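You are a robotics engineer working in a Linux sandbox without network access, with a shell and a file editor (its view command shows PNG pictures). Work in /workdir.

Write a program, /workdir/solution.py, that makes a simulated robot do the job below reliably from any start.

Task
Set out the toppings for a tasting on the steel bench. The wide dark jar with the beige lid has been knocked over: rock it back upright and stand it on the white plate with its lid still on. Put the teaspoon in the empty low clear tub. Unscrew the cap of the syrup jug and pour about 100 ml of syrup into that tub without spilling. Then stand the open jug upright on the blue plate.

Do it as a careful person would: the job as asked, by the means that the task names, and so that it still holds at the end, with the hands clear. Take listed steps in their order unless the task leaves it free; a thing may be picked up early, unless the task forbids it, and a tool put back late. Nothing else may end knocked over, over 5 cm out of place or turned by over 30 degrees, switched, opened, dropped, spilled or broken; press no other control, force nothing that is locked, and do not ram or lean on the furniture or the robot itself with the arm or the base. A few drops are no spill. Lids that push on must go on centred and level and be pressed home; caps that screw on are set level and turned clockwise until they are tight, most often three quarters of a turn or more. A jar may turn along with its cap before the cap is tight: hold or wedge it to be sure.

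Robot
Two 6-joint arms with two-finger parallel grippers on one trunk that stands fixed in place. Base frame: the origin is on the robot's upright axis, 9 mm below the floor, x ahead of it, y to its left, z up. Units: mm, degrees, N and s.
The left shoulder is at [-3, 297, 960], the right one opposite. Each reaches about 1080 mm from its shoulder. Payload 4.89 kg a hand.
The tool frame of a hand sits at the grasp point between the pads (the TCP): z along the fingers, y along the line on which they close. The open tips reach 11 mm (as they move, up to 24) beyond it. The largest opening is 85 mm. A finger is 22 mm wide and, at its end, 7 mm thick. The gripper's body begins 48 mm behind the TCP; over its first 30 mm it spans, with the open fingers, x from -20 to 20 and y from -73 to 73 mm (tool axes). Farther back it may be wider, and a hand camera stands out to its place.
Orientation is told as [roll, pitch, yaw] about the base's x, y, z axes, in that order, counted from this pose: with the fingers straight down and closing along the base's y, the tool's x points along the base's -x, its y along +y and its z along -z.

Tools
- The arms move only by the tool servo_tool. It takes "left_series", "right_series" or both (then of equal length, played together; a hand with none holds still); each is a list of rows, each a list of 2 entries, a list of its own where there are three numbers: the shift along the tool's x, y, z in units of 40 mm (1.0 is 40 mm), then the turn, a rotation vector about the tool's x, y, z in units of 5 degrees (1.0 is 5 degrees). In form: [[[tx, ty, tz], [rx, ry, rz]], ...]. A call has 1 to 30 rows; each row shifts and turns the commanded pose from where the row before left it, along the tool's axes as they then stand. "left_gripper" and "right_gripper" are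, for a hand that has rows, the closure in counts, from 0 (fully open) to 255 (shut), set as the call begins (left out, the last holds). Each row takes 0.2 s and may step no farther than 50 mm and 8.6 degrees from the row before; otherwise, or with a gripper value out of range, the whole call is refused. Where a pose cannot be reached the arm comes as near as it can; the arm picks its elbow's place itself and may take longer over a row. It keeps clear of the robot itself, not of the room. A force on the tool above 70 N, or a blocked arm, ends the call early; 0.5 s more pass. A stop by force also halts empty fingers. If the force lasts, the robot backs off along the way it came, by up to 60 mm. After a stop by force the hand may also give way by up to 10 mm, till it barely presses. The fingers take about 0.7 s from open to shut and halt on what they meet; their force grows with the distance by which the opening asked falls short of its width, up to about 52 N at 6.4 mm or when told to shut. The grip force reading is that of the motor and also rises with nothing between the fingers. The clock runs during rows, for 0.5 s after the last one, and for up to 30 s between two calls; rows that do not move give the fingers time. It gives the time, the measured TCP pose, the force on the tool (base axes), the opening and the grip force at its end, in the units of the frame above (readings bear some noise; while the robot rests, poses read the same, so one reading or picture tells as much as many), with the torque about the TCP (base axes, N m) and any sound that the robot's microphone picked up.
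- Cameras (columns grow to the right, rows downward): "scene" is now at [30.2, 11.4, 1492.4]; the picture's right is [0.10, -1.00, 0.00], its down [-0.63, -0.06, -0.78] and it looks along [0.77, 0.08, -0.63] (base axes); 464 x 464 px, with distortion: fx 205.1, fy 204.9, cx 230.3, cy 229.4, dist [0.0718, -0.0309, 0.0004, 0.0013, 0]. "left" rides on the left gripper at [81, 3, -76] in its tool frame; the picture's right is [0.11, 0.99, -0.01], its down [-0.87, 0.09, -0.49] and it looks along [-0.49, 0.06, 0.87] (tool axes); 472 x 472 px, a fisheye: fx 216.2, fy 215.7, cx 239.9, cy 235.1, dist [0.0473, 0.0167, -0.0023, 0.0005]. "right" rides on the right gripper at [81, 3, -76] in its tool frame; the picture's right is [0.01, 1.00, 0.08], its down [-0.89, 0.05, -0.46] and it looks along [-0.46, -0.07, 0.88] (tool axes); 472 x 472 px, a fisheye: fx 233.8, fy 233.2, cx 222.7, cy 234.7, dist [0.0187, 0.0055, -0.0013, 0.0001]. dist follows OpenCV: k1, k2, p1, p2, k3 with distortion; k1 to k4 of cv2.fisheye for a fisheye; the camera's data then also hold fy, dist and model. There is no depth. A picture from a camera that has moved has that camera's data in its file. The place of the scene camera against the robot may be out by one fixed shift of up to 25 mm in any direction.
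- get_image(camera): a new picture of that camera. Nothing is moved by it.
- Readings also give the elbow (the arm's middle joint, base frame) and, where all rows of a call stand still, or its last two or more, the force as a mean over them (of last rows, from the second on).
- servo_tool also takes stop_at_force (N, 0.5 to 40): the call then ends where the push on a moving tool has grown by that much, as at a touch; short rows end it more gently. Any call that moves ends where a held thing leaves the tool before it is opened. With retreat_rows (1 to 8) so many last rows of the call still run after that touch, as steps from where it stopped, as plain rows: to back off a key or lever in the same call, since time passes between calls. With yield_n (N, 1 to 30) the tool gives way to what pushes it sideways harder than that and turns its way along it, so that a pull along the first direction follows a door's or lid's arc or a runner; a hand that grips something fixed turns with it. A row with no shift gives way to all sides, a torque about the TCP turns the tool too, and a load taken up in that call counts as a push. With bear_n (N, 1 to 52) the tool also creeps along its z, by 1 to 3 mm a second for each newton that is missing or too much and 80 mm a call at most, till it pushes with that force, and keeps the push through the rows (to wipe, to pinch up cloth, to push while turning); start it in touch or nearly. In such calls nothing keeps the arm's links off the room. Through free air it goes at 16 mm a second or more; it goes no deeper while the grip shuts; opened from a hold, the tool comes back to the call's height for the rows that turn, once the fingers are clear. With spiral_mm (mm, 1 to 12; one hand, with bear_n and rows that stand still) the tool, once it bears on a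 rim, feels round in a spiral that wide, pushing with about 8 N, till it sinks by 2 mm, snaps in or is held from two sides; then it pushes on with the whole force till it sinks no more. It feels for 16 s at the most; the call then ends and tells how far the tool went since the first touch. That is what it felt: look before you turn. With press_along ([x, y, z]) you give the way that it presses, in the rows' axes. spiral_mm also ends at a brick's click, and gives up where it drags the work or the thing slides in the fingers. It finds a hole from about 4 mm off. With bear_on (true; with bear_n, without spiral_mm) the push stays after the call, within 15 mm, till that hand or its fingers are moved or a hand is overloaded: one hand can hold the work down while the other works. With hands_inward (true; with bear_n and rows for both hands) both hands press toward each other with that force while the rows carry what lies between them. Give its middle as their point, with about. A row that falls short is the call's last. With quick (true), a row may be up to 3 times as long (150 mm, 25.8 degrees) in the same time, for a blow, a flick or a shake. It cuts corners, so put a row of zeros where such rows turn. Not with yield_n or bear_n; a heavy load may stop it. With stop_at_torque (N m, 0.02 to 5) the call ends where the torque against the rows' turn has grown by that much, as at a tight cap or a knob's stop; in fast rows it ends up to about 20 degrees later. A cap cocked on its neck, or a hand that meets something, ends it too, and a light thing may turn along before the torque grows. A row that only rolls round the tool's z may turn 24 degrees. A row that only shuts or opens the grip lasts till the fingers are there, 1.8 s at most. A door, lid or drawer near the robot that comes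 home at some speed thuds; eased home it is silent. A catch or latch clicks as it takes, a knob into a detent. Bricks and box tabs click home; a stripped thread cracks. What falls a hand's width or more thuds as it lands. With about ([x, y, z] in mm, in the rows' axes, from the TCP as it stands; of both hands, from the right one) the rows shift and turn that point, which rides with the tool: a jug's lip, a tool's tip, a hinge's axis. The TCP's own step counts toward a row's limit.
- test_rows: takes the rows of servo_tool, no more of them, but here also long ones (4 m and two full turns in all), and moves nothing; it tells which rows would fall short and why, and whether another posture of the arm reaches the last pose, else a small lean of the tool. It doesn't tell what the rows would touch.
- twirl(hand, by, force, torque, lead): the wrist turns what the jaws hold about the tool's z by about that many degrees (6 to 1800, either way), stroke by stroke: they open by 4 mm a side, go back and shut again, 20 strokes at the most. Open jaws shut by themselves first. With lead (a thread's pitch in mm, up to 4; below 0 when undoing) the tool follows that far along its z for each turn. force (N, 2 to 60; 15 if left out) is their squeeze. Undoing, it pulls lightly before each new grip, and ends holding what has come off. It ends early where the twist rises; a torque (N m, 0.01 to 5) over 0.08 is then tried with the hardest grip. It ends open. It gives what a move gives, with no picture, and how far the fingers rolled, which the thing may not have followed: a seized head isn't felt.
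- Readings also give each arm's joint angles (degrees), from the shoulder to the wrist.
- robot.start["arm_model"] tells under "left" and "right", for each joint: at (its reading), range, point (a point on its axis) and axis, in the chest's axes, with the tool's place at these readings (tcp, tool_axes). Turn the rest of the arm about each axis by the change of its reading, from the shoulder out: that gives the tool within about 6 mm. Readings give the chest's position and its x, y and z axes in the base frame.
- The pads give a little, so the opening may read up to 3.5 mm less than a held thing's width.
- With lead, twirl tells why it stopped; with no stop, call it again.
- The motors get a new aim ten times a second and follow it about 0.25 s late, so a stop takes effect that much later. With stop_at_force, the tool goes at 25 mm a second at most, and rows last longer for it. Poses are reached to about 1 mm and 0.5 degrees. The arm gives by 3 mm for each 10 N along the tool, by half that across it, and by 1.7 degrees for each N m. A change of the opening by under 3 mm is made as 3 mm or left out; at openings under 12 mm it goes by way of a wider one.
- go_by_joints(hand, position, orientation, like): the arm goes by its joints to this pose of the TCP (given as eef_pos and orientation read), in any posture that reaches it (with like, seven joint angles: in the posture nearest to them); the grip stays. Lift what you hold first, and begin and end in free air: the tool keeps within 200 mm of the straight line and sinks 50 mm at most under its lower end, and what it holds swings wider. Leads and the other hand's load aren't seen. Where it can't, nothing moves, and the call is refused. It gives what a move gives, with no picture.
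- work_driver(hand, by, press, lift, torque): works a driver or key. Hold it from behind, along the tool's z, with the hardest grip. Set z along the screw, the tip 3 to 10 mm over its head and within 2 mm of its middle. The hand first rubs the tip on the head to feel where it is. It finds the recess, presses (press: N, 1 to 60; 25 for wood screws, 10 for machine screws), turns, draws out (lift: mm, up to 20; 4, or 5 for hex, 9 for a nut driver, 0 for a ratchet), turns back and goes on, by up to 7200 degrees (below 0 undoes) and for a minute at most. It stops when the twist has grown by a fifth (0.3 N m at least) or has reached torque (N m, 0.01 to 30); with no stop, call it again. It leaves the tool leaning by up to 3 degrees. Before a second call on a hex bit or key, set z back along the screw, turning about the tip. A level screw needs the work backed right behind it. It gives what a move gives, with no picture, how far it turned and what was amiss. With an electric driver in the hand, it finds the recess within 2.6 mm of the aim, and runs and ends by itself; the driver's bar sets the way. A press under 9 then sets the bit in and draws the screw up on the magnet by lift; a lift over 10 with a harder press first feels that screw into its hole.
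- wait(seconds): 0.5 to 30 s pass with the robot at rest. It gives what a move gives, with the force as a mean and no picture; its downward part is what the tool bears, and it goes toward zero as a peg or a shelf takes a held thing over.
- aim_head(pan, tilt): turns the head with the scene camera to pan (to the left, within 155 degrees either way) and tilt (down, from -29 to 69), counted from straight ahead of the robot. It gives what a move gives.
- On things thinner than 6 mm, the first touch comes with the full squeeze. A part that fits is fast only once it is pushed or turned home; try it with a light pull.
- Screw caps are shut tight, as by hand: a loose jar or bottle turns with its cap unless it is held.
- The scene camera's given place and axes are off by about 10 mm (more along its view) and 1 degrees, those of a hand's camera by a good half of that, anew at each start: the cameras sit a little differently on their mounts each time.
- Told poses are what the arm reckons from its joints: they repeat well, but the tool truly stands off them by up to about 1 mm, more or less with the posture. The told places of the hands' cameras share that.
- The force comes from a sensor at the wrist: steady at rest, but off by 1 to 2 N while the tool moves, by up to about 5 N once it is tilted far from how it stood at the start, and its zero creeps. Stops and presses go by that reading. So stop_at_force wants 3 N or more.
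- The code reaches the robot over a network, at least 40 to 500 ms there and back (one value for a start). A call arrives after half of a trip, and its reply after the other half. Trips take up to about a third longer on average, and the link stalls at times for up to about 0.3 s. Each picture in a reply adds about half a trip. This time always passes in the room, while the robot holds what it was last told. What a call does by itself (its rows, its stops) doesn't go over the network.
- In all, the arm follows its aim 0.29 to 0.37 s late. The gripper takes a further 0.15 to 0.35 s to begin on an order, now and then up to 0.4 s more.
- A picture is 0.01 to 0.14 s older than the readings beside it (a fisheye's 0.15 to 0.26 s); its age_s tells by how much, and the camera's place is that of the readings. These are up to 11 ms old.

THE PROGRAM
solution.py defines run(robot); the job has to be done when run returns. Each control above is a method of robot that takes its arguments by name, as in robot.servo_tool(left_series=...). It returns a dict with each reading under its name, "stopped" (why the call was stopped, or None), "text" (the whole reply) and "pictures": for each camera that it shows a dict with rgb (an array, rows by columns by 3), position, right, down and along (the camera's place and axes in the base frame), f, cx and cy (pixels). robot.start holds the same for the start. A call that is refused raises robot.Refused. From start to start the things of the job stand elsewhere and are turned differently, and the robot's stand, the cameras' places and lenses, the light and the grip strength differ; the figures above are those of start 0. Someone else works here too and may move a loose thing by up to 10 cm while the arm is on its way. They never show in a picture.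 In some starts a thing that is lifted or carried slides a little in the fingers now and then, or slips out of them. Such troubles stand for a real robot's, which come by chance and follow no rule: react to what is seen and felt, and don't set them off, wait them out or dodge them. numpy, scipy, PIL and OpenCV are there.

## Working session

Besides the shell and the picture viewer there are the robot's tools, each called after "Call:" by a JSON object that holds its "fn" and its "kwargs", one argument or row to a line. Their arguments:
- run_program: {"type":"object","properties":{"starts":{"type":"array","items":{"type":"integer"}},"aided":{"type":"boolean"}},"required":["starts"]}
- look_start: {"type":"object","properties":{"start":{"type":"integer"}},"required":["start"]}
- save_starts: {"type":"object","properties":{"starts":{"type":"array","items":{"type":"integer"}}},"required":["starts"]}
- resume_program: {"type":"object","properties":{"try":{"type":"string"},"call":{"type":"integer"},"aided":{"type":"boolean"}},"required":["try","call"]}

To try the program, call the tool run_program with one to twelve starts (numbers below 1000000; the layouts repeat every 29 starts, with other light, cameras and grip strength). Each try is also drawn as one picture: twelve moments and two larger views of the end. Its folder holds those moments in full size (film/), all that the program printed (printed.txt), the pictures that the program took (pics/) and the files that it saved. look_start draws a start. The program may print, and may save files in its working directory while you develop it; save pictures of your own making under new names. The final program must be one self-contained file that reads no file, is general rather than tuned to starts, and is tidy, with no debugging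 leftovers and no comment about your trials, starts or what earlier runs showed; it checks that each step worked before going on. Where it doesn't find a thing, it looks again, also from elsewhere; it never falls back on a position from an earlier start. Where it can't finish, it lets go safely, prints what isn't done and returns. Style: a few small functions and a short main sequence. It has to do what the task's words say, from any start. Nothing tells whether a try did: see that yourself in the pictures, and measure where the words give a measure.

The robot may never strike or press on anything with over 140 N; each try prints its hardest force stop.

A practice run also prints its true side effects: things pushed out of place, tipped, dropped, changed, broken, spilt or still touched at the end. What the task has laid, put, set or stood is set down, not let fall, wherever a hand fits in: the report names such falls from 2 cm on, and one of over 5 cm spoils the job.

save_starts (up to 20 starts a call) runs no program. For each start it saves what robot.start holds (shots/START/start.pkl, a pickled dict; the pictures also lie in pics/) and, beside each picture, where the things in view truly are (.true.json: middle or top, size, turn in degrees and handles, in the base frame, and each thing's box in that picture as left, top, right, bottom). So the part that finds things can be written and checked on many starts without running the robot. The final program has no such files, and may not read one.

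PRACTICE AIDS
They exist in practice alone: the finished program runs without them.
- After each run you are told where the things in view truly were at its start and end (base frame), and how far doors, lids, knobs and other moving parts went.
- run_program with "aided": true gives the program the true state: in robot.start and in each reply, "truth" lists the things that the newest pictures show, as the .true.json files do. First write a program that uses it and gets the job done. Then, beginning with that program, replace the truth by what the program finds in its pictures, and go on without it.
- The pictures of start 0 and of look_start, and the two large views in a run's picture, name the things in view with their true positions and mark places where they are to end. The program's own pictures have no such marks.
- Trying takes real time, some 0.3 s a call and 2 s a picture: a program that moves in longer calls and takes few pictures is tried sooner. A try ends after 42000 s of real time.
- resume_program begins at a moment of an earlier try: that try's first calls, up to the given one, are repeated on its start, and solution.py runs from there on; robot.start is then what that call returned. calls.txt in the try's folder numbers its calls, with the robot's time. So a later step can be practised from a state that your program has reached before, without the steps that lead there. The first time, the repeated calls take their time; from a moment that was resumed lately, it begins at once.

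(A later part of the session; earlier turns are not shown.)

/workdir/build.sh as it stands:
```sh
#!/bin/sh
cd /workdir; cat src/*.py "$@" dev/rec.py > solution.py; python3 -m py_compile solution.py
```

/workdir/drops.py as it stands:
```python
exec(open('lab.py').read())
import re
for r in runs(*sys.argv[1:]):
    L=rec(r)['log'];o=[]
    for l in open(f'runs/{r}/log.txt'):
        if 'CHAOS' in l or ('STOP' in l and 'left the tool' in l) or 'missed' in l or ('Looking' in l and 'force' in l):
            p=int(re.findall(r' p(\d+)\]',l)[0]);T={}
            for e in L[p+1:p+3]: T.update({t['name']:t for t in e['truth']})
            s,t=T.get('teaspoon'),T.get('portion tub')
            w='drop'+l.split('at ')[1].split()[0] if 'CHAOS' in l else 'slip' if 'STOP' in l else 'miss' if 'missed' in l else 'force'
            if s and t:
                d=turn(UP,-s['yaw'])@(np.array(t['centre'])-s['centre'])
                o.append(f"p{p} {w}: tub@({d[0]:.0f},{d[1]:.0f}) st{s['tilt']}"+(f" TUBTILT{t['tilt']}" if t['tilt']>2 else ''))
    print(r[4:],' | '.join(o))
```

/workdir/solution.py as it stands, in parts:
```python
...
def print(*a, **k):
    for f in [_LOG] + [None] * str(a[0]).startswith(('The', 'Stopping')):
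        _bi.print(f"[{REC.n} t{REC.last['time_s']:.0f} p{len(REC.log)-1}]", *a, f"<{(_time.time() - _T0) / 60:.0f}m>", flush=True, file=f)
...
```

Call:
{"fn": "run_program", "kwargs": {
  "starts": [0,1,2,3,4,5,6,8,9,105,57,86],
  "aided": true
}}

```text
start 0: the program ran to its end; ended at 245 s after 125 calls; force stops 0; side effects: none; picture: runs/046_start0/film.png
truly, at the start (base frame, mm): hazelnut spread jar middle [774.0, 168.0, 904.0], turned 95.0 degrees; side plate middle [765.0, 332.0, 869.0], turned -107.0 degrees; maple syrup jug middle [760.0, -9.0, 961.0], turned -146.0 degrees; portion tub middle [716.0, -272.0, 889.0], turned 53.0 degrees; side plate middle [1022.0, 15.0, 869.0], turned -164.0 degrees; teaspoon middle [948.0, -385.0, 866.0], turned 100.0 degrees
truly, at the end (base frame, mm): hazelnut spread jar middle [774.0, 168.0, 904.0], turned 95.0 degrees; side plate middle [765.0, 332.0, 869.0], turned -107.0 degrees; maple syrup jug middle [760.0, -9.0, 961.0], turned -146.0 degrees; portion tub middle [716.0, -272.0, 889.0], turned 53.0 degrees; side plate middle [1022.0, 15.0, 869.0], turned -164.0 degrees; teaspoon middle [731.0, -289.0, 905.0], turned 115.0 degrees
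truly, parts that move: sample drawer slides from 0 (shut) to 360 (open) mm: 0 at the start, 0 to 0 on the way, 0 at the end; shop scale tare button slides from 0 (shut) to 2 (open) mm: -0 at the start, -0 to -0 on the way, -0 at the end; sealer time dial turns from 0 (shut) to 180 (open) degrees: 0 at the start, 0 to 0 on the way, 0 at the end; sealer arm turns from 0 (shut) to 20 (open) degrees: -0 at the start, -0 to -0 on the way, -0 at the end
[124 t241 p27] The tasting is set out, with about 0 ml of syrup. <7m>

start 1: the program ran to its end; ended at 485 s after 230 calls; force stops 0; side effects: none; picture: runs/046_start1/film.png
truly, at the start (base frame, mm): hazelnut spread jar middle [879.0, 170.0, 901.0], turned 78.0 degrees; side plate middle [815.0, 454.0, 865.0], turned -91.0 degrees; maple syrup jug middle [833.0, -11.0, 958.0], turned 165.0 degrees; portion tub middle [741.0, -433.0, 886.0], turned -108.0 degrees; side plate middle [1009.0, -75.0, 865.0], turned 2.0 degrees; teaspoon middle [945.0, -224.0, 862.0], turned 17.0 degrees; jug cap middle [836.0, -12.0, 1053.0], turned 165.0 degrees
truly, at the end (base frame, mm): hazelnut spread jar middle [879.0, 170.0, 901.0], turned 78.0 degrees; side plate middle [815.0, 454.0, 865.0], turned -91.0 degrees; maple syrup jug middle [833.0, -11.0, 958.0], turned 165.0 degrees; portion tub middle [750.0, -465.0, 886.0], turned -110.0 degrees; side plate middle [1009.0, -75.0, 865.0], turned 2.0 degrees; teaspoon middle [730.0, -462.0, 901.0], turned -1.0 degrees
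truly, parts that move: sample drawer slides from 0 (shut) to 360 (open) mm: 0 at the start, 0 to 0 on the way, 0 at the end; shop scale tare button slides from 0 (shut) to 2 (open) mm: -0 at the start, -0 to -0 on the way, -0 at the end; ticket drawer slides from 0 (shut) to 360 (open) mm: 0 at the start, 0 to 0 on the way, 0 at the end; sealer time dial turns from 0 (shut) to 180 (open) degrees: 0 at the start, 0 to 0 on the way, 0 at the end; sealer arm turns from 0 (shut) to 20 (open) degrees: -0 at the start, -0 to -0 on the way, -0 at the end
[229 t480 p56] The tasting is set out, with about 0 ml of syrup. <14m>

start 2: the program ran to its end; ended at 297 s after 148 calls; force stops 0; side effects: none; picture: runs/046_start2/film.png
truly, at the start (base frame, mm): hazelnut spread jar middle [847.0, 104.0, 893.0], turned 92.0 degrees; side plate middle [810.0, 309.0, 857.0], turned -172.0 degrees; maple syrup jug middle [680.0, 95.0, 949.0], turned 94.0 degrees; portion tub middle [679.0, -362.0, 877.0], turned 46.0 degrees; side plate middle [981.0, -124.0, 857.0], turned -167.0 degrees; teaspoon middle [797.0, -397.0, 854.0], turned 47.0 degrees; jug cap middle [681.0, 92.0, 1045.0], turned 141.0 degrees; jar lid middle [777.0, 101.0, 893.0], turned 92.0 degrees
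truly, at the end (base frame, mm): hazelnut spread jar middle [847.0, 104.0, 893.0], turned 92.0 degrees; side plate middle [810.0, 309.0, 857.0], turned -172.0 degrees; maple syrup jug middle [680.0, 95.0, 949.0], turned 94.0 degrees; portion tub middle [679.0, -362.0, 877.0], turned 46.0 degrees; side plate middle [981.0, -124.0, 857.0], turned -167.0 degrees; teaspoon middle [665.0, -375.0, 892.0], turned 43.0 degrees
truly, parts that move: sample drawer slides from 0 (shut) to 360 (open) mm: 0 at the start, 0 to 0 on the way, 0 at the end; shop scale tare button slides from 0 (shut) to 2 (open) mm: -0 at the start, -0 to -0 on the way, -0 at the end; sealer time dial turns from 0 (shut) to 180 (open) degrees: 0 at the start, 0 to 0 on the way, 0 at the end; sealer arm turns from 0 (shut) to 20 (open) degrees: -0 at the start, -0 to -0 on the way, -0 at the end
[147 t293 p32] The tasting is set out, with about 0 ml of syrup. <9m>

start 3: the program ran to its end; ended at 281 s after 125 calls; force stops 0; side effects: none; picture: runs/046_start3/film.png
truly, at the start (base frame, mm): hazelnut spread jar middle [795.0, 159.0, 888.0], turned 73.0 degrees; side plate middle [677.0, 445.0, 851.0], turned -3.0 degrees; maple syrup jug middle [698.0, 73.0, 944.0], turned -161.0 degrees; portion tub middle [663.0, -164.0, 872.0], turned -44.0 degrees; side plate middle [911.0, -124.0, 851.0], turned -18.0 degrees; teaspoon middle [774.0, -620.0, 849.0], turned -82.0 degrees; jug cap middle [702.0, 74.0, 1039.0], turned -161.0 degrees
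truly, at the end (base frame, mm): hazelnut spread jar middle [795.0, 159.0, 888.0], turned 73.0 degrees; side plate middle [677.0, 445.0, 851.0], turned -3.0 degrees; maple syrup jug middle [698.0, 73.0, 944.0], turned -161.0 degrees; portion tub middle [657.0, -158.0, 872.0], turned -44.0 degrees; side plate middle [911.0, -124.0, 851.0], turned -18.0 degrees; teaspoon middle [667.0, -140.0, 887.0], turned -105.0 degrees
truly, parts that move: sample drawer slides from 0 (shut) to 360 (open) mm: 0 at the start, 0 to 0 on the way, 0 at the end; sealer arm turns from 0 (shut) to 20 (open) degrees: -0 at the start, -0 to -0 on the way, -0 at the end; sealer time dial turns from 0 (shut) to 180 (open) degrees: 0 at the start, 0 to 0 on the way, 0 at the end
[124 t276 p27] The tasting is set out, with about 0 ml of syrup. <9m>

start 4: the program ran to its end; ended at 294 s after 126 calls; force stops 0; side effects: none; picture: runs/046_start4/film.png
truly, at the start (base frame, mm): hazelnut spread jar middle [797.0, 250.0, 896.0], turned 89.0 degrees; side plate middle [751.0, 424.0, 860.0], turned -83.0 degrees; maple syrup jug middle [666.0, -14.0, 953.0], turned -102.0 degrees; portion tub middle [731.0, -226.0, 881.0], turned -45.0 degrees; side plate middle [924.0, 11.0, 860.0], turned 92.0 degrees; teaspoon middle [957.0, -317.0, 858.0], turned 98.0 degrees; jug cap middle [667.0, -10.0, 1049.0], turned -36.0 degrees; jar lid middle [727.0, 251.0, 896.0], turned 89.0 degrees
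truly, at the end (base frame, mm): hazelnut spread jar middle [797.0, 250.0, 896.0], turned 89.0 degrees; side plate middle [751.0, 424.0, 860.0], turned -83.0 degrees; maple syrup jug middle [666.0, -14.0, 953.0], turned -102.0 degrees; portion tub middle [730.0, -225.0, 881.0], turned -45.0 degrees; side plate middle [924.0, 11.0, 860.0], turned 92.0 degrees; teaspoon middle [736.0, -244.0, 894.0], turned 107.0 degrees
truly, parts that move: sample drawer slides from 0 (shut) to 360 (open) mm: 0 at the start, 0 to 0 on the way, 0 at the end; shop scale tare button slides from 0 (shut) to 2 (open) mm: -0 at the start, -0 to -0 on the way, -0 at the end; sealer time dial turns from 0 (shut) to 180 (open) degrees: 0 at the start, 0 to 0 on the way, 0 at the end; sealer arm turns from 0 (shut) to 20 (open) degrees: -0 at the start, -0 to -0 on the way, -0 at the end
[125 t288 p27] The tasting is set out, with about 0 ml of syrup. <9m>

start 5: the program ran to its end; ended at 308 s after 149 calls; force stops 0; side effects: none; picture: runs/046_start5/film.png
truly, at the start (base frame, mm): hazelnut spread jar middle [806.0, 14.0, 895.0], turned -85.0 degrees; side plate middle [898.0, 188.0, 859.0], turned 96.0 degrees; maple syrup jug middle [850.0, -75.0, 951.0], turned 51.0 degrees; portion tub middle [758.0, -331.0, 879.0], turned -173.0 degrees; side plate middle [943.0, -308.0, 859.0], turned -102.0 degrees; teaspoon middle [726.0, -518.0, 856.0], turned -4.0 degrees; jar lid middle [736.0, 7.0, 895.0], turned -85.0 degrees; jug cap middle [848.0, -78.0, 1047.0], turned 96.0 degrees
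truly, at the end (base frame, mm): hazelnut spread jar middle [806.0, 14.0, 895.0], turned -85.0 degrees; side plate middle [898.0, 188.0, 859.0], turned 96.0 degrees; maple syrup jug middle [850.0, -75.0, 951.0], turned 51.0 degrees; portion tub middle [763.0, -331.0, 879.0], turned -171.0 degrees; side plate middle [943.0, -308.0, 859.0], turned -102.0 degrees; teaspoon middle [745.0, -339.0, 894.0], turned 17.0 degrees
truly, parts that move: sample drawer slides from 0 (shut) to 360 (open) mm: 0 at the start, 0 to 0 on the way, 0 at the end; shop scale tare button slides from 0 (shut) to 2 (open) mm: -0 at the start, -0 to -0 on the way, -0 at the end; sealer time dial turns from 0 (shut) to 180 (open) degrees: 0 at the start, 0 to 0 on the way, 0 at the end; sealer arm turns from 0 (shut) to 20 (open) degrees: -0 at the start, -0 to -0 on the way, -0 at the end
[148 t303 p33] The tasting is set out, with about 0 ml of syrup. <9m>

start 6: the program ran to its end; ended at 250 s after 128 calls; force stops 0; side effects: none; picture: runs/046_start6/film.png
truly, at the start (base frame, mm): hazelnut spread jar middle [895.0, 57.0, 894.0], turned -92.0 degrees; side plate middle [763.0, 282.0, 858.0], turned -164.0 degrees; maple syrup jug middle [762.0, 59.0, 950.0], turned -117.0 degrees; portion tub middle [723.0, -410.0, 878.0], turned 132.0 degrees; side plate middle [1033.0, -197.0, 858.0], turned -59.0 degrees; teaspoon middle [868.0, -574.0, 855.0], turned -151.0 degrees
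truly, at the end (base frame, mm): hazelnut spread jar middle [895.0, 57.0, 894.0], turned -92.0 degrees; side plate middle [763.0, 282.0, 858.0], turned -164.0 degrees; maple syrup jug middle [762.0, 59.0, 950.0], turned -117.0 degrees; portion tub middle [723.0, -410.0, 878.0], turned 132.0 degrees; side plate middle [1033.0, -197.0, 858.0], turned -59.0 degrees; teaspoon middle [742.0, -413.0, 894.0], turned 177.0 degrees
truly, parts that move: sample drawer slides from 0 (shut) to 360 (open) mm: 0 at the start, 0 to 0 on the way, 0 at the end; sealer arm turns from 0 (shut) to 20 (open) degrees: -0 at the start, -0 to -0 on the way, -0 at the end; sealer time dial turns from 0 (shut) to 180 (open) degrees: 0 at the start, 0 to 0 on the way, 0 at the end
[127 t246 p27] The tasting is set out, with about 0 ml of syrup. <8m>

start 8: the program ran to its end; ended at 250 s after 124 calls; force stops 0; side effects: none; picture: runs/046_start8/film.png
truly, at the start (base frame, mm): hazelnut spread jar middle [769.0, 10.0, 896.0], turned 92.0 degrees; side plate middle [632.0, 320.0, 860.0], turned 177.0 degrees; maple syrup jug middle [638.0, -54.0, 953.0], turned 134.0 degrees; portion tub middle [847.0, -393.0, 881.0], turned -80.0 degrees; side plate middle [904.0, -150.0, 860.0], turned 98.0 degrees; teaspoon middle [966.0, -382.0, 858.0], turned -55.0 degrees; jug cap middle [641.0, -57.0, 1049.0], turned -158.0 degrees
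truly, at the end (base frame, mm): hazelnut spread jar middle [769.0, 10.0, 896.0], turned 92.0 degrees; side plate middle [632.0, 320.0, 860.0], turned 177.0 degrees; maple syrup jug middle [638.0, -54.0, 953.0], turned 134.0 degrees; portion tub middle [847.0, -393.0, 881.0], turned -80.0 degrees; side plate middle [904.0, -150.0, 860.0], turned 98.0 degrees; teaspoon middle [861.0, -379.0, 896.0], turned -141.0 degrees
truly, parts that move: shop scale tare button slides from 0 (shut) to 2 (open) mm: -0 at the start, -0 to -0 on the way, -0 at the end; sample drawer slides from 0 (shut) to 360 (open) mm: 0 at the start, 0 to 0 on the way, 0 at the end; ticket drawer slides from 0 (shut) to 360 (open) mm: 0 at the start, 0 to 0 on the way, 0 at the end; sealer time dial turns from 0 (shut) to 180 (open) degrees: 0 at the start, 0 to 0 on the way, 0 at the end; sealer arm turns from 0 (shut) to 20 (open) degrees: -0 at the start, -0 to -0 on the way, -0 at the end
[123 t245 p26] The tasting is set out, with about 0 ml of syrup. <8m>

start 9: the program ran to its end; ended at 227 s after 125 calls; force stops 0; side effects: none; picture: runs/046_start9/film.png
truly, at the start (base frame, mm): hazelnut spread jar middle [796.0, 101.0, 887.0], turned 82.0 degrees; side plate middle [796.0, 406.0, 851.0], turned -158.0 degrees; maple syrup jug middle [663.0, -80.0, 944.0], turned -59.0 degrees; portion tub middle [655.0, -258.0, 871.0], turned 39.0 degrees; side plate middle [965.0, -184.0, 851.0], turned -120.0 degrees; teaspoon middle [752.0, -466.0, 848.0], turned 164.0 degrees; jug cap middle [661.0, -77.0, 1040.0], turned 26.0 degrees
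truly, at the end (base frame, mm): hazelnut spread jar middle [796.0, 101.0, 887.0], turned 82.0 degrees; side plate middle [796.0, 406.0, 851.0], turned -158.0 degrees; maple syrup jug middle [663.0, -80.0, 944.0], turned -59.0 degrees; portion tub middle [656.0, -258.0, 871.0], turned 39.0 degrees; side plate middle [965.0, -184.0, 851.0], turned -120.0 degrees; teaspoon middle [677.0, -260.0, 885.0], turned 173.0 degrees
truly, parts that move: sample drawer slides from 0 (shut) to 360 (open) mm: 0 at the start, 0 to 0 on the way, 0 at the end; ticket drawer slides from 0 (shut) to 360 (open) mm: 0 at the start, 0 to 0 on the way, 0 at the end; shop scale tare button slides from 0 (shut) to 2 (open) mm: -0 at the start, -0 to -0 on the way, -0 at the end; sealer time dial turns from 0 (shut) to 180 (open) degrees: 0 at the start, 0 to 0 on the way, 0 at the end; sealer arm turns from 0 (shut) to 20 (open) degrees: -0 at the start, -0 to -0 on the way, -0 at the end
[124 t224 p27] The tasting is set out, with about 0 ml of syrup. <7m>

start 105: the program ran to its end; ended at 282 s after 130 calls; force stops 0; side effects: none; picture: runs/046_start105/film.png
truly, at the start (base frame, mm): hazelnut spread jar middle [836.0, 128.0, 893.0], turned -102.0 degrees; side plate middle [778.0, 473.0, 857.0], turned 72.0 degrees; maple syrup jug middle [743.0, 52.0, 949.0], turned -116.0 degrees; portion tub middle [739.0, -547.0, 877.0], turned -175.0 degrees; side plate middle [1012.0, -179.0, 857.0], turned 33.0 degrees; teaspoon middle [875.0, -526.0, 854.0], turned 110.0 degrees; jug cap middle [745.0, 55.0, 1045.0], turned -116.0 degrees
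truly, at the end (base frame, mm): hazelnut spread jar middle [836.0, 128.0, 893.0], turned -102.0 degrees; side plate middle [778.0, 473.0, 857.0], turned 72.0 degrees; maple syrup jug middle [743.0, 52.0, 949.0], turned -116.0 degrees; portion tub middle [738.0, -547.0, 877.0], turned -175.0 degrees; side plate middle [1012.0, -179.0, 857.0], turned 33.0 degrees; teaspoon middle [738.0, -567.0, 892.0], turned 89.0 degrees
truly, parts that move: sample drawer slides from 0 (shut) to 360 (open) mm: 0 at the start, 0 to 0 on the way, 0 at the end; ticket drawer slides from 0 (shut) to 360 (open) mm: 0 at the start, 0 to 0 on the way, 0 at the end; shop scale tare button slides from 0 (shut) to 2 (open) mm: -0 at the start, -0 to -0 on the way, -0 at the end; sealer time dial turns from 0 (shut) to 180 (open) degrees: 0 at the start, 0 to 0 on the way, 0 at the end; sealer arm turns from 0 (shut) to 20 (open) degrees: -0 at the start, -0 to -0 on the way, -0 at the end
[129 t278 p29] The tasting is set out, with about 0 ml of syrup. <8m>

start 57: the program ran to its end; ended at 359 s after 171 calls; force stops 0; side effects: none; picture: runs/046_start57/film.png
truly, at the start (base frame, mm): hazelnut spread jar middle [793.0, 166.0, 902.0], turned 104.0 degrees; side plate middle [704.0, 300.0, 866.0], turned -101.0 degrees; maple syrup jug middle [696.0, -220.0, 959.0], turned 83.0 degrees; portion tub middle [857.0, -310.0, 886.0], turned -178.0 degrees; side plate middle [1020.0, -144.0, 866.0], turned -154.0 degrees; teaspoon middle [737.0, -365.0, 863.0], turned -124.0 degrees; jug cap middle [695.0, -224.0, 1054.0], turned 83.0 degrees
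truly, at the end (base frame, mm): hazelnut spread jar middle [793.0, 166.0, 902.0], turned 104.0 degrees; side plate middle [704.0, 300.0, 866.0], turned -101.0 degrees; maple syrup jug middle [731.0, -147.0, 959.0], turned 82.0 degrees; portion tub middle [850.0, -303.0, 886.0], turned -178.0 degrees; side plate middle [1020.0, -144.0, 866.0], turned -154.0 degrees; teaspoon middle [870.0, -297.0, 902.0], turned -154.0 degrees
truly, parts that move: sample drawer slides from 0 (shut) to 360 (open) mm: 0 at the start, 0 to 0 on the way, 0 at the end; sealer time dial turns from 0 (shut) to 180 (open) degrees: 0 at the start, 0 to 0 on the way, 0 at the end; sealer arm turns from 0 (shut) to 20 (open) degrees: -0 at the start, -0 to -0 on the way, -0 at the end
[170 t354 p37] The tasting is set out, with about 0 ml of syrup. <12m>

start 86: the program ran to its end; ended at 520 s after 234 calls; force stops 0; side effects: none; picture: runs/046_start86/film.png
truly, at the start (base frame, mm): hazelnut spread jar middle [887.0, 186.0, 902.0], turned 98.0 degrees; side plate middle [720.0, 288.0, 866.0], turned -90.0 degrees; maple syrup jug middle [696.0, -220.0, 959.0], turned 83.0 degrees; portion tub middle [857.0, -310.0, 886.0], turned -178.0 degrees; side plate middle [1020.0, -144.0, 866.0], turned -154.0 degrees; teaspoon middle [737.0, -365.0, 863.0], turned -124.0 degrees; jug cap middle [695.0, -224.0, 1054.0], turned 83.0 degrees
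truly, at the end (base frame, mm): hazelnut spread jar middle [887.0, 186.0, 902.0], turned 98.0 degrees; side plate middle [720.0, 288.0, 866.0], turned -90.0 degrees; maple syrup jug middle [726.0, -167.0, 959.0], turned 83.0 degrees; portion tub middle [888.0, -310.0, 886.0], turned -157.0 degrees; side plate middle [1020.0, -144.0, 866.0], turned -154.0 degrees; teaspoon middle [899.0, -292.0, 902.0], turned -132.0 degrees
truly, parts that move: sample drawer slides from 0 (shut) to 360 (open) mm: 0 at the start, 0 to 0 on the way, 0 at the end; sealer time dial turns from 0 (shut) to 180 (open) degrees: 0 at the start, 0 to 0 on the way, 0 at the end; sealer arm turns from 0 (shut) to 20 (open) degrees: -0 at the start, -0 to -0 on the way, -0 at the end
[233 t514 p56] The tasting is set out, with about 0 ml of syrup. <18m>
```

```bash
cd /workdir && python3 drops.py "046*"; for s in 1 86 57; do echo "=== $s"; cat runs/046_start$s/log.txt | cut -c1-150 | sed -n '10,200p'; done
```

```text
start0 p14 drop132: tub@(148,86) st18 | p19 drop96: tub@(152,40) st0
start1 p14 drop110: tub@(-34,-56) st18 | p31 force: tub@(-34,-56) st18 | p41 drop72: tub@(12,-69) st18
start105 p14 drop135: tub@(35,135) st13 | p21 drop107: tub@(45,102) st5
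start2 p14 slip: tub@(-19,113) st13 | p19 drop110: tub@(5,127) st5 | p24 drop102: tub@(26,108) st18
start3 p14 drop141: tub@(-93,-41) st18 | p19 drop86: tub@(-57,-69) st18
start4 p14 drop145: tub@(123,113) st13 | p19 drop100: tub@(150,24) st176
start5 p15 drop186: tub@(50,182) st18 | p20 drop178: tub@(87,165) st13 | p25 miss: tub@(15,179) st13
start57 p14 drop122: tub@(-45,66) st5 | p24 drop89: tub@(-29,64) st0
start6 p14 drop161: tub@(121,-126) st13 | p19 drop175: tub@(110,-149) st18
start8 p14 drop107: tub@(-34,-108) st5 | p18 drop110: tub@(-13,-93) st13
start86 p14 drop120: tub@(-42,48) st13 | p39 drop72: tub@(5,69) st13 | p44 miss: tub@(15,49) st5
start9 p14 drop206: tub@(184,-128) st13 | p19 drop109: tub@(133,-100) st176
=== 1
[43 t109 p10] ===== put_spoon <3m>
[46 t114 p11] see tub 1.63 [ 744.5 -434.2  855. ] 0 err [ 3.5 -1.2  0. ]  tilt 0 <3m>
[49 t118 p12] DEV leaning 0.05 [ 748.  -431.2   48. ] <3m>
[52 t127 p13] see spoon 1.35 [ 988.6 -213.8  855. ] 17 err [-1.4 -3.6  0. ] 0 tilt 0 <4m>
[52 t127 p13] approach spoon right pitch 75 <4m>
[56 t138 p14] DEV hover spoon 0.67 [4.8 3.  0. ] <4m>
[60 t145 p14] grip 6.8 72.0 <4m>
[63 t153 p14] CHAOS drop at 110 <4m>
[66 t158 p14] Looking again, as chaos. <5m>
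[69 t163 p15] see tub 1.64 [ 743.9 -437.3  855. ] 0 err [ 2.9 -4.3  0. ]  tilt 0 <5m>
[72 t169 p16] DEV leaning 0.06 [ 747.5 -431.2   48. ] <5m>
[78 t178 p18] see spoon 1.08 [ 814.7 -371.8  855. ] 5 err [ 0.1 -4.5  4. ] -2 tilt 18 <5m>
[78 t178 p18] Looking again, as no arm has a way to move the spoon. <5m>
[81 t191 p19] see tub 1.63 [ 744.5 -432.3  855. ] 0 err [3.5 0.7 0. ]  tilt 0 <6m>
[84 t196 p20] DEV leaning 0.01 [ 746.9 -440.3  240. ] <6m>
[87 t201 p21] WEAK spoon 0.83 [ 818.5 -368.3  855. ] 6 err [ 3.9 -1.   4. ] -1 tilt 18 <6m>
[90 t208 p22] see spoon 1.12 [ 815.2 -370.8  855. ] 7 err [ 0.6 -3.5  4. ] 0 tilt 18 <6m>
[90 t208 p22] Looking again, as no arm has a way to move the spoon. <6m>
[93 t219 p23] see tub 1.63 [ 744.5 -434.8  855. ] 0 err [ 3.5 -1.8  0. ]  tilt 0 <7m>
[96 t223 p24] DEV leaning 0.09 [ 741.5 -435.3  232. ] <7m>
[99 t227 p25] WEAK spoon 0.60 [ 728.5 -383.5  855. ] 188 err [-86.1 -16.2   4. ] -179 tilt 18 <7m>
[102 t233 p26] WEAK spoon 0.84 [ 818.4 -368.9  855. ] 6 err [ 3.8 -1.6  4. ] -2 tilt 18 <7m>
[105 t239 p27] see spoon 1.12 [ 820.  -370.3  855. ] 6 err [ 5.3 -3.   4. ] -1 tilt 18 <7m>
[105 t239 p27] Looking again, as no arm has a way to move the spoon. <7m>
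[108 t249 p28] see tub 1.64 [ 743.7 -437.9  855. ] 0 err [ 2.7 -4.9  0. ]  tilt 0 <7m>
[111 t255 p29] DEV leaning 0.03 [ 744.5 -437.8  244. ] <8m>
[114 t260 p30] see spoon 1.05 [ 815.3 -370.7  855. ] 6 err [ 0.7 -3.5  4. ] -1 tilt 18 <8m>
[114 t260 p30] approach spoon right pitch 68 <8m>
[117 t266 p31] DEV hover spoon 0.58 [-2.3 -0.   0. ] <8m>
[120 t271 p31] STOP stopped in row 4 (right hand): the force on the tool changed by as much as was asked; the commanded pose now l <8m>
[123 t276 p31] Looking again, as the right arm stopped in row 4 (right hand): the force on the tool changed by as much as was asked; the commanded pos
[126 t282 p32] see tub 1.62 [ 743.7 -433.1  855. ] 0 err [ 2.7 -0.1  0. ]  tilt 0 <8m>
[129 t287 p33] DEV leaning 0.02 [ 743.7 -437.9  236. ] <9m>
[132 t292 p34] WEAK spoon 0.84 [ 814.7 -368.6  855. ] 6 err [ 0.  -1.3  4. ] -1 tilt 18 <9m>
[135 t298 p35] see spoon 1.14 [ 815.3 -371.5  855. ] 6 err [ 0.6 -4.2  4. ] -1 tilt 18 <9m>
[135 t298 p35] Looking again, as no arm has a way to move the spoon. <9m>
[138 t310 p36] see tub 1.64 [ 744.5 -435.1  855. ] 0 err [ 3.5 -2.1  0. ]  tilt 0 <9m>
[141 t314 p37] DEV leaning 0.06 [ 746.7 -430.1   52. ] <9m>
[144 t318 p38] WEAK spoon 0.68 [ 820.2 -370.4  855. ] 4 err [ 5.6 -3.2  4. ] -3 tilt 18 <9m>
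[147 t323 p39] WEAK spoon 0.83 [ 817.7 -368.9  855. ] 5 err [ 3.  -1.6  4. ] -2 tilt 18 <10m>
[150 t329 p40] see spoon 1.17 [ 816.1 -371.2  855. ] 6 err [ 1.5 -3.9  4. ] -1 tilt 18 <10m>
[150 t329 p40] approach spoon right pitch 68 <10m>
[153 t336 p41] DEV hover spoon 0.59 [-2.3  1.1  0. ] <10m>
[157 t343 p41] grip 5.7 71.3 <10m>
[160 t349 p41] CHAOS drop at 72 <10m>
[163 t354 p41] Looking again, as chaos. <10m>
[166 t360 p42] see tub 1.63 [ 743.  -442.3  855. ] 0 err [ 3.  -4.3  0. ]  tilt 0 <11m>
[169 t365 p43] DEV leaning 0.1 [ 747.5 -432.1   44. ] <11m>
[172 t370 p44] WEAK spoon 0.59 [ 778.6 -373.2  855. ] 32 err [-0.4 -2.8  4. ] 35 tilt 18 <11m>
[175 t375 p45] WEAK spoon 0.60 [ 785.  -372.9  855. ] 356 err [ 6.1 -2.5  4. ] -1 tilt 18 <11m>
[181 t385 p47] WEAK spoon 0.87 [ 779.6 -372.1  855. ] 355 err [ 0.7 -1.7  4. ] -2 tilt 18 <11m>
[181 t385 p47] approach spoon right pitch 60 <11m>
[184 t391 p48] DEV hover spoon 0.53 [ 0.7 -0.8  0. ] <11m>
[188 t399 p48] grip 6.8 72.4 <12m>
[192 t406 p49] DEV target tub 0.7 [  8.6 -25.1   0. ] <12m>
[198 t421 p49] Looking again, as the tub has moved. <12m>
[201 t426 p50] see tub 1.61 [ 754.8 -464.9  855. ] 0 err [3.8 0.1 0. ]  tilt 0 <12m>
[204 t431 p51] DEV leaning 0.06 [ 751.6 -467.4  248. ] <13m>
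[207 t436 p52] see spoon 1.36 [ 782.  -370.2  855. ] 357 err [ 2.1 -0.8  4. ] 0 tilt 18 <13m>
[207 t436 p52] approach spoon right pitch 90 <13m>
[210 t442 p53] DEV hover spoon 0.71 [-0.8 -1.1  0. ] <13m>
[214 t450 p53] grip 6.8 71.7 <13m>
[218 t457 p54] DEV target tub 0.5 [-1.5  0.   0. ] <13m>
[226 t475 p55] see tub 1.60 [ 754.1 -463.4  855. ] 0 err [4.1 1.6 0. ]  tilt 0 <14m>
[229 t480 p56] DEV leaning 0.59 [ 751.8 -464.9  352. ] <14m>
[229 t480 p56] The tasting is set out, with about 0 ml of syrup. <14m>
[229 t480 p56] Not done: the rest of the portion, as no more came out of the jug. <14m>
=== 86
[43 t108 p10] ===== put_spoon <3m>
[47 t120 p11] see tub 1.64 [ 856.3 -310.3  856.4] 0 err [-0.7 -0.3  0.4]  tilt 0 <4m>
[50 t125 p12] DEV leaning 0.03 [ 860.8 -307.8   44. ] <4m>
[53 t130 p13] see spoon 1.37 [ 709.7 -405.8  856.4] 237 err [-1.  -1.8  0.4] 1 tilt 0 <4m>
[53 t130 p13] approach spoon right pitch 90 <4m>
[57 t140 p14] DEV hover spoon 0.81 [0.4 0.  0. ] <4m>
[61 t148 p14] grip 6.7 46.3 <5m>
[64 t156 p14] CHAOS drop at 120 <5m>
[67 t162 p14] Looking again, as chaos. <5m>
[70 t167 p15] see tub 1.64 [ 855.1 -310.3  856.4] 0 err [-1.9 -0.3  0.4]  tilt 0 <5m>
[73 t174 p16] DEV leaning 0.04 [ 859.3 -307.3   48. ] <5m>
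[79 t184 p18] see spoon 1.01 [ 760.7 -344.5  856.4] 231 err [-0.2 -2.1  3.4] 4 tilt 13 <6m>
[79 t184 p18] Looking again, as no arm has a way to move the spoon. <6m>
[82 t201 p19] see tub 1.64 [ 855.8 -310.8  856.4] 0 err [-1.2 -0.8  0.4]  tilt 0 <6m>
[85 t206 p20] DEV leaning 0.05 [ 858.1 -307.3   52. ] <6m>
[88 t210 p21] WEAK spoon 0.87 [ 761.7 -345.9  856.4] 231 err [ 0.7 -3.6  3.4] 4 tilt 13 <7m>
[91 t217 p22] see spoon 1.02 [ 761.7 -343.5  856.4] 231 err [ 0.7 -1.2  3.4] 4 tilt 13 <7m>
[91 t217 p22] Looking again, as no arm has a way to move the spoon. <7m>
[94 t232 p23] see tub 1.65 [ 856.  -310.8  856.4] 0 err [-1.  -0.8  0.4]  tilt 0 <7m>
[97 t236 p24] DEV leaning 0.01 [ 858.8 -307.8   48. ] <8m>
[100 t241 p25] WEAK spoon 0.73 [ 757.9 -343.3  856.4] 224 err [-3.1 -0.9  3.4] -3 tilt 13 <8m>
[103 t246 p26] WEAK spoon 0.88 [ 761.1 -347.5  856.4] 231 err [ 0.2 -5.2  3.4] 4 tilt 13 <8m>
[106 t253 p27] WEAK spoon 0.95 [ 761.9 -343.4  856.4] 231 err [ 1.  -1.   3.4] 4 tilt 13 <8m>
[106 t253 p27] Looking again, as no arm has a way to move the spoon. <8m>
[109 t268 p28] see tub 1.64 [ 855.3 -310.   856.4] 0 err [-1.7 -0.   0.4]  tilt 0 <9m>
[112 t275 p29] DEV leaning -0.01 [ 859.  -307.8   44. ] <9m>
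[115 t281 p30] WEAK spoon 0.97 [ 761.  -344.7  856.4] 231 err [ 0.  -2.3  3.4] 4 tilt 13 <9m>
[118 t286 p31] WEAK spoon 0.80 [ 758.6 -342.7  856.4] 224 err [-2.4 -0.3  3.4] -3 tilt 13 <9m>
[121 t292 p32] WEAK spoon 0.89 [ 762.1 -346.4  856.4] 232 err [ 1.2 -4.   3.4] 5 tilt 13 <9m>
[124 t299 p33] see jug 1.56 [ 694.9 -224.5  856.4] 86 err [-0.6 -0.5  0.4] 3 tilt 0 <10m>
[124 t299 p33] approach jug right pitch 90 <10m>
[127 t308 p34] DEV hover jug 0.5 [0.4 0.  0. ] <10m>
[131 t316 p34] grip 40.7 45.9 <10m>
[138 t328 p34] Looking again, as the jug was in the way. <11m>
[141 t333 p35] see tub 1.63 [ 854.7 -310.6  856.4] 0 err [-2.3 -0.6  0.4]  tilt 0 <11m>
[144 t338 p36] DEV leaning -0.03 [ 858.3 -313.    20. ] <11m>
[147 t342 p37] WEAK spoon 0.84 [ 761.3 -345.4  856.4] 231 err [ 0.4 -3.   3.4] 4 tilt 13 <11m>
[150 t349 p38] see spoon 1.06 [ 760.2 -344.2  856.4] 231 err [-0.8 -1.8  3.4] 4 tilt 13 <11m>
[150 t349 p38] approach spoon right pitch 75 <11m>
[153 t358 p39] DEV hover spoon 0.55 [ 1.1 -0.   0. ] <12m>
[157 t366 p39] grip 5.9 45.3 <12m>
[160 t371 p39] CHAOS drop at 72 <12m>
[163 t377 p39] Looking again, as chaos. <12m>
[166 t384 p40] see tub 1.64 [ 865.4 -307.5  856.4] 0 err [-1.6 -0.5  0.4]  tilt 0 <13m>
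[169 t389 p41] DEV leaning 0.07 [ 851.7 -313.6  204. ] <13m>
[175 t398 p43] see spoon 1.10 [ 786.8 -310.3  856.4] 242 err [ 0.3 -1.6  3.4] 2 tilt 13 <13m>
[175 t398 p43] approach spoon right pitch 75 <13m>
[179 t408 p44] DEV hover spoon 0.55 [0.6 0.  0. ] <14m>
[186 t422 p44] Looking again, as the fingers missed. <14m>
[189 t429 p45] see tub 1.64 [ 884.1 -307.   856.4] 0 err [-1.9  0.   0.4]  tilt 0 <14m>
[192 t436 p46] DEV leaning 0.2 [ 862.4 -310.5  192. ] <15m>
[198 t446 p48] WEAK spoon 0.95 [ 828.4 -329.8  856.4] 258 err [-2.9 -1.8  1.4] 0 tilt 5 <15m>
[204 t456 p50] WEAK spoon 0.76 [ 832.2 -326.9  856.4] 259 err [1.  1.1 1.4] 1 tilt 5 <15m>
[210 t465 p52] WEAK spoon 0.92 [ 830.3 -329.4  856.4] 259 err [-0.9 -1.4  1.4] 1 tilt 5 <16m>
[210 t465 p52] approach spoon right pitch 90 <16m>
[214 t476 p53] DEV hover spoon 0.44 [3.2 3.2 0. ] <16m>
[218 t484 p53] grip 9.2 46.8 <16m>
[222 t491 p54] DEV target tub 0.19 [ 31.7 -12.1   0. ] <17m>
[230 t509 p55] see tub 1.65 [ 886.1 -309.8  856.4] 0 err [-1.9  0.2  0.4]  tilt 0 <17m>
[233 t514 p56] DEV leaning 0.71 [ 881.1 -310.   224. ] <18m>
[233 t514 p56] The tasting is set out, with about 0 ml of syrup. <18m>
[233 t514 p56] Not done: the rest of the portion, as no more came out of the jug. <18m>
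=== 57
[43 t103 p10] ===== put_spoon <3m>
[47 t114 p11] see tub 1.64 [ 858.1 -312.2  856.2] 0 err [ 1.1 -2.2  0.2]  tilt 0 <4m>
[50 t119 p12] DEV leaning -0.01 [ 862.6 -308.5   20. ] <4m>
[53 t124 p13] see spoon 1.41 [ 711.7 -406.3  856.2] 238 err [ 1.  -2.3  0.2] 2 tilt 0 <4m>
[53 t124 p13] approach spoon right pitch 90 <4m>
[57 t134 p14] DEV hover spoon 0.84 [-1.8  0.   0. ] <4m>
[61 t142 p14] grip 6.8 55.2 <4m>
[64 t150 p14] CHAOS drop at 122 <5m>
[67 t155 p14] Looking again, as chaos. <5m>
[70 t160 p15] see tub 1.62 [ 855.6 -313.2  856.2] 0 err [-1.4 -3.2  0.2]  tilt 0 <5m>
[73 t164 p16] DEV leaning 0.03 [ 861.1 -309.2   32. ] <5m>
[79 t173 p18] see spoon 1.27 [ 751.2 -353.1  856.2] 239 err [-0.2 -1.6  1.2] 2 tilt 5 <5m>
[82 t178 p19] see jug 1.67 [ 695.2 -226.   856.2] 87 err [-0.3 -2.   0.2] 4 tilt 0 <5m>
[82 t178 p19] approach jug right pitch 90 <6m>
[85 t187 p20] DEV hover jug 0.51 [0.4 2.3 0. ] <6m>
[89 t194 p20] grip 40.8 55.2 <6m>
[96 t206 p20] Looking again, as the jug was in the way. <7m>
[99 t211 p21] see tub 1.61 [ 858.9 -309.9  856.2] 0 err [1.9 0.1 0.2]  tilt 0 <7m>
[102 t215 p22] DEV leaning -0.04 [ 858.6 -316.2  268. ] <7m>
[105 t219 p23] see spoon 1.40 [ 752.6 -353.1  856.2] 239 err [ 1.2 -1.7  1.2] 2 tilt 5 <7m>
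[105 t219 p23] approach spoon right pitch 80 <7m>
[109 t231 p24] DEV hover spoon 0.75 [-2.6 -0.4  0. ] <8m>
[113 t238 p24] grip 6.0 54.6 <8m>
[116 t243 p24] CHAOS drop at 89 <8m>
[119 t248 p24] Looking again, as chaos. <8m>
[122 t255 p25] see tub 1.64 [ 858.1 -312.2  856.2] 0 err [ 1.1 -2.2  0.2]  tilt 0 <9m>
[125 t259 p26] DEV leaning 0.1 [ 861.9 -306.9   44. ] <9m>
[128 t263 p27] see spoon 1.24 [ 762.8 -343.3  856.2] 240 err [ 0.7 -2.4  0.2] 2 tilt 0 <9m>
[128 t263 p27] Looking again, as no arm has a way to move the spoon. <9m>
[131 t272 p28] see tub 1.65 [ 856.6 -312.9  856.2] 0 err [-0.4 -2.9  0.2]  tilt 0 <9m>
[134 t276 p29] DEV leaning 0.07 [ 861.1 -309.2   44. ] <9m>
[137 t280 p30] see spoon 1.29 [ 761.4 -343.2  856.2] 239 err [-0.7 -2.4  0.2] 1 tilt 0 <10m>
[137 t280 p30] Looking again, as no arm has a way to move the spoon. <10m>
[140 t290 p31] see tub 1.63 [ 858.6 -309.7  856.2] 0 err [1.6 0.3 0.2]  tilt 0 <10m>
[143 t295 p32] DEV leaning -0.02 [ 859.6 -315.9  348. ] <10m>
[146 t301 p33] see spoon 1.21 [ 762.7 -341.6  856.2] 239 err [ 0.6 -0.7  0.2] 1 tilt 0 <10m>
[146 t301 p33] approach spoon right pitch 68 <10m>
[150 t312 p34] DEV hover spoon 0.75 [-3.  -1.9  0. ] <11m>
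[154 t319 p34] grip 6.4 54.0 <11m>
[158 t327 p35] DEV target tub 0.58 [-1.9 -1.1  0. ] <11m>
[167 t348 p36] see tub 1.59 [ 853.1 -303.2  856.2] 0 err [ 3.1 -0.2  0.2]  tilt 0 <12m>
[170 t354 p37] DEV leaning 0.79 [ 855.6 -306.7  204. ] <12m>
[170 t354 p37] The tasting is set out, with about 0 ml of syrup. <12m>
[170 t354 p37] Not done: the rest of the portion, as no more came out of the jug. <12m>
```

```bash
cd /workdir && cat > final.sh <<'E'
#!/bin/sh
cd /workdir; cat src/*.py | grep -v 'print("DEV' > solution.py; python3 -m py_compile solution.py; awk 'length>120' solution.py; wc -l solution.py
E
chmod +x final.sh; ./final.sh; python3 -m pyflakes solution.py 2>&1 | head; ./build.sh; df -h . | tail -1
```

```text
1338 solution.py
python3.13: No module named pyflakes
/dev/vda        252G  5.9G   76G   8% /
```

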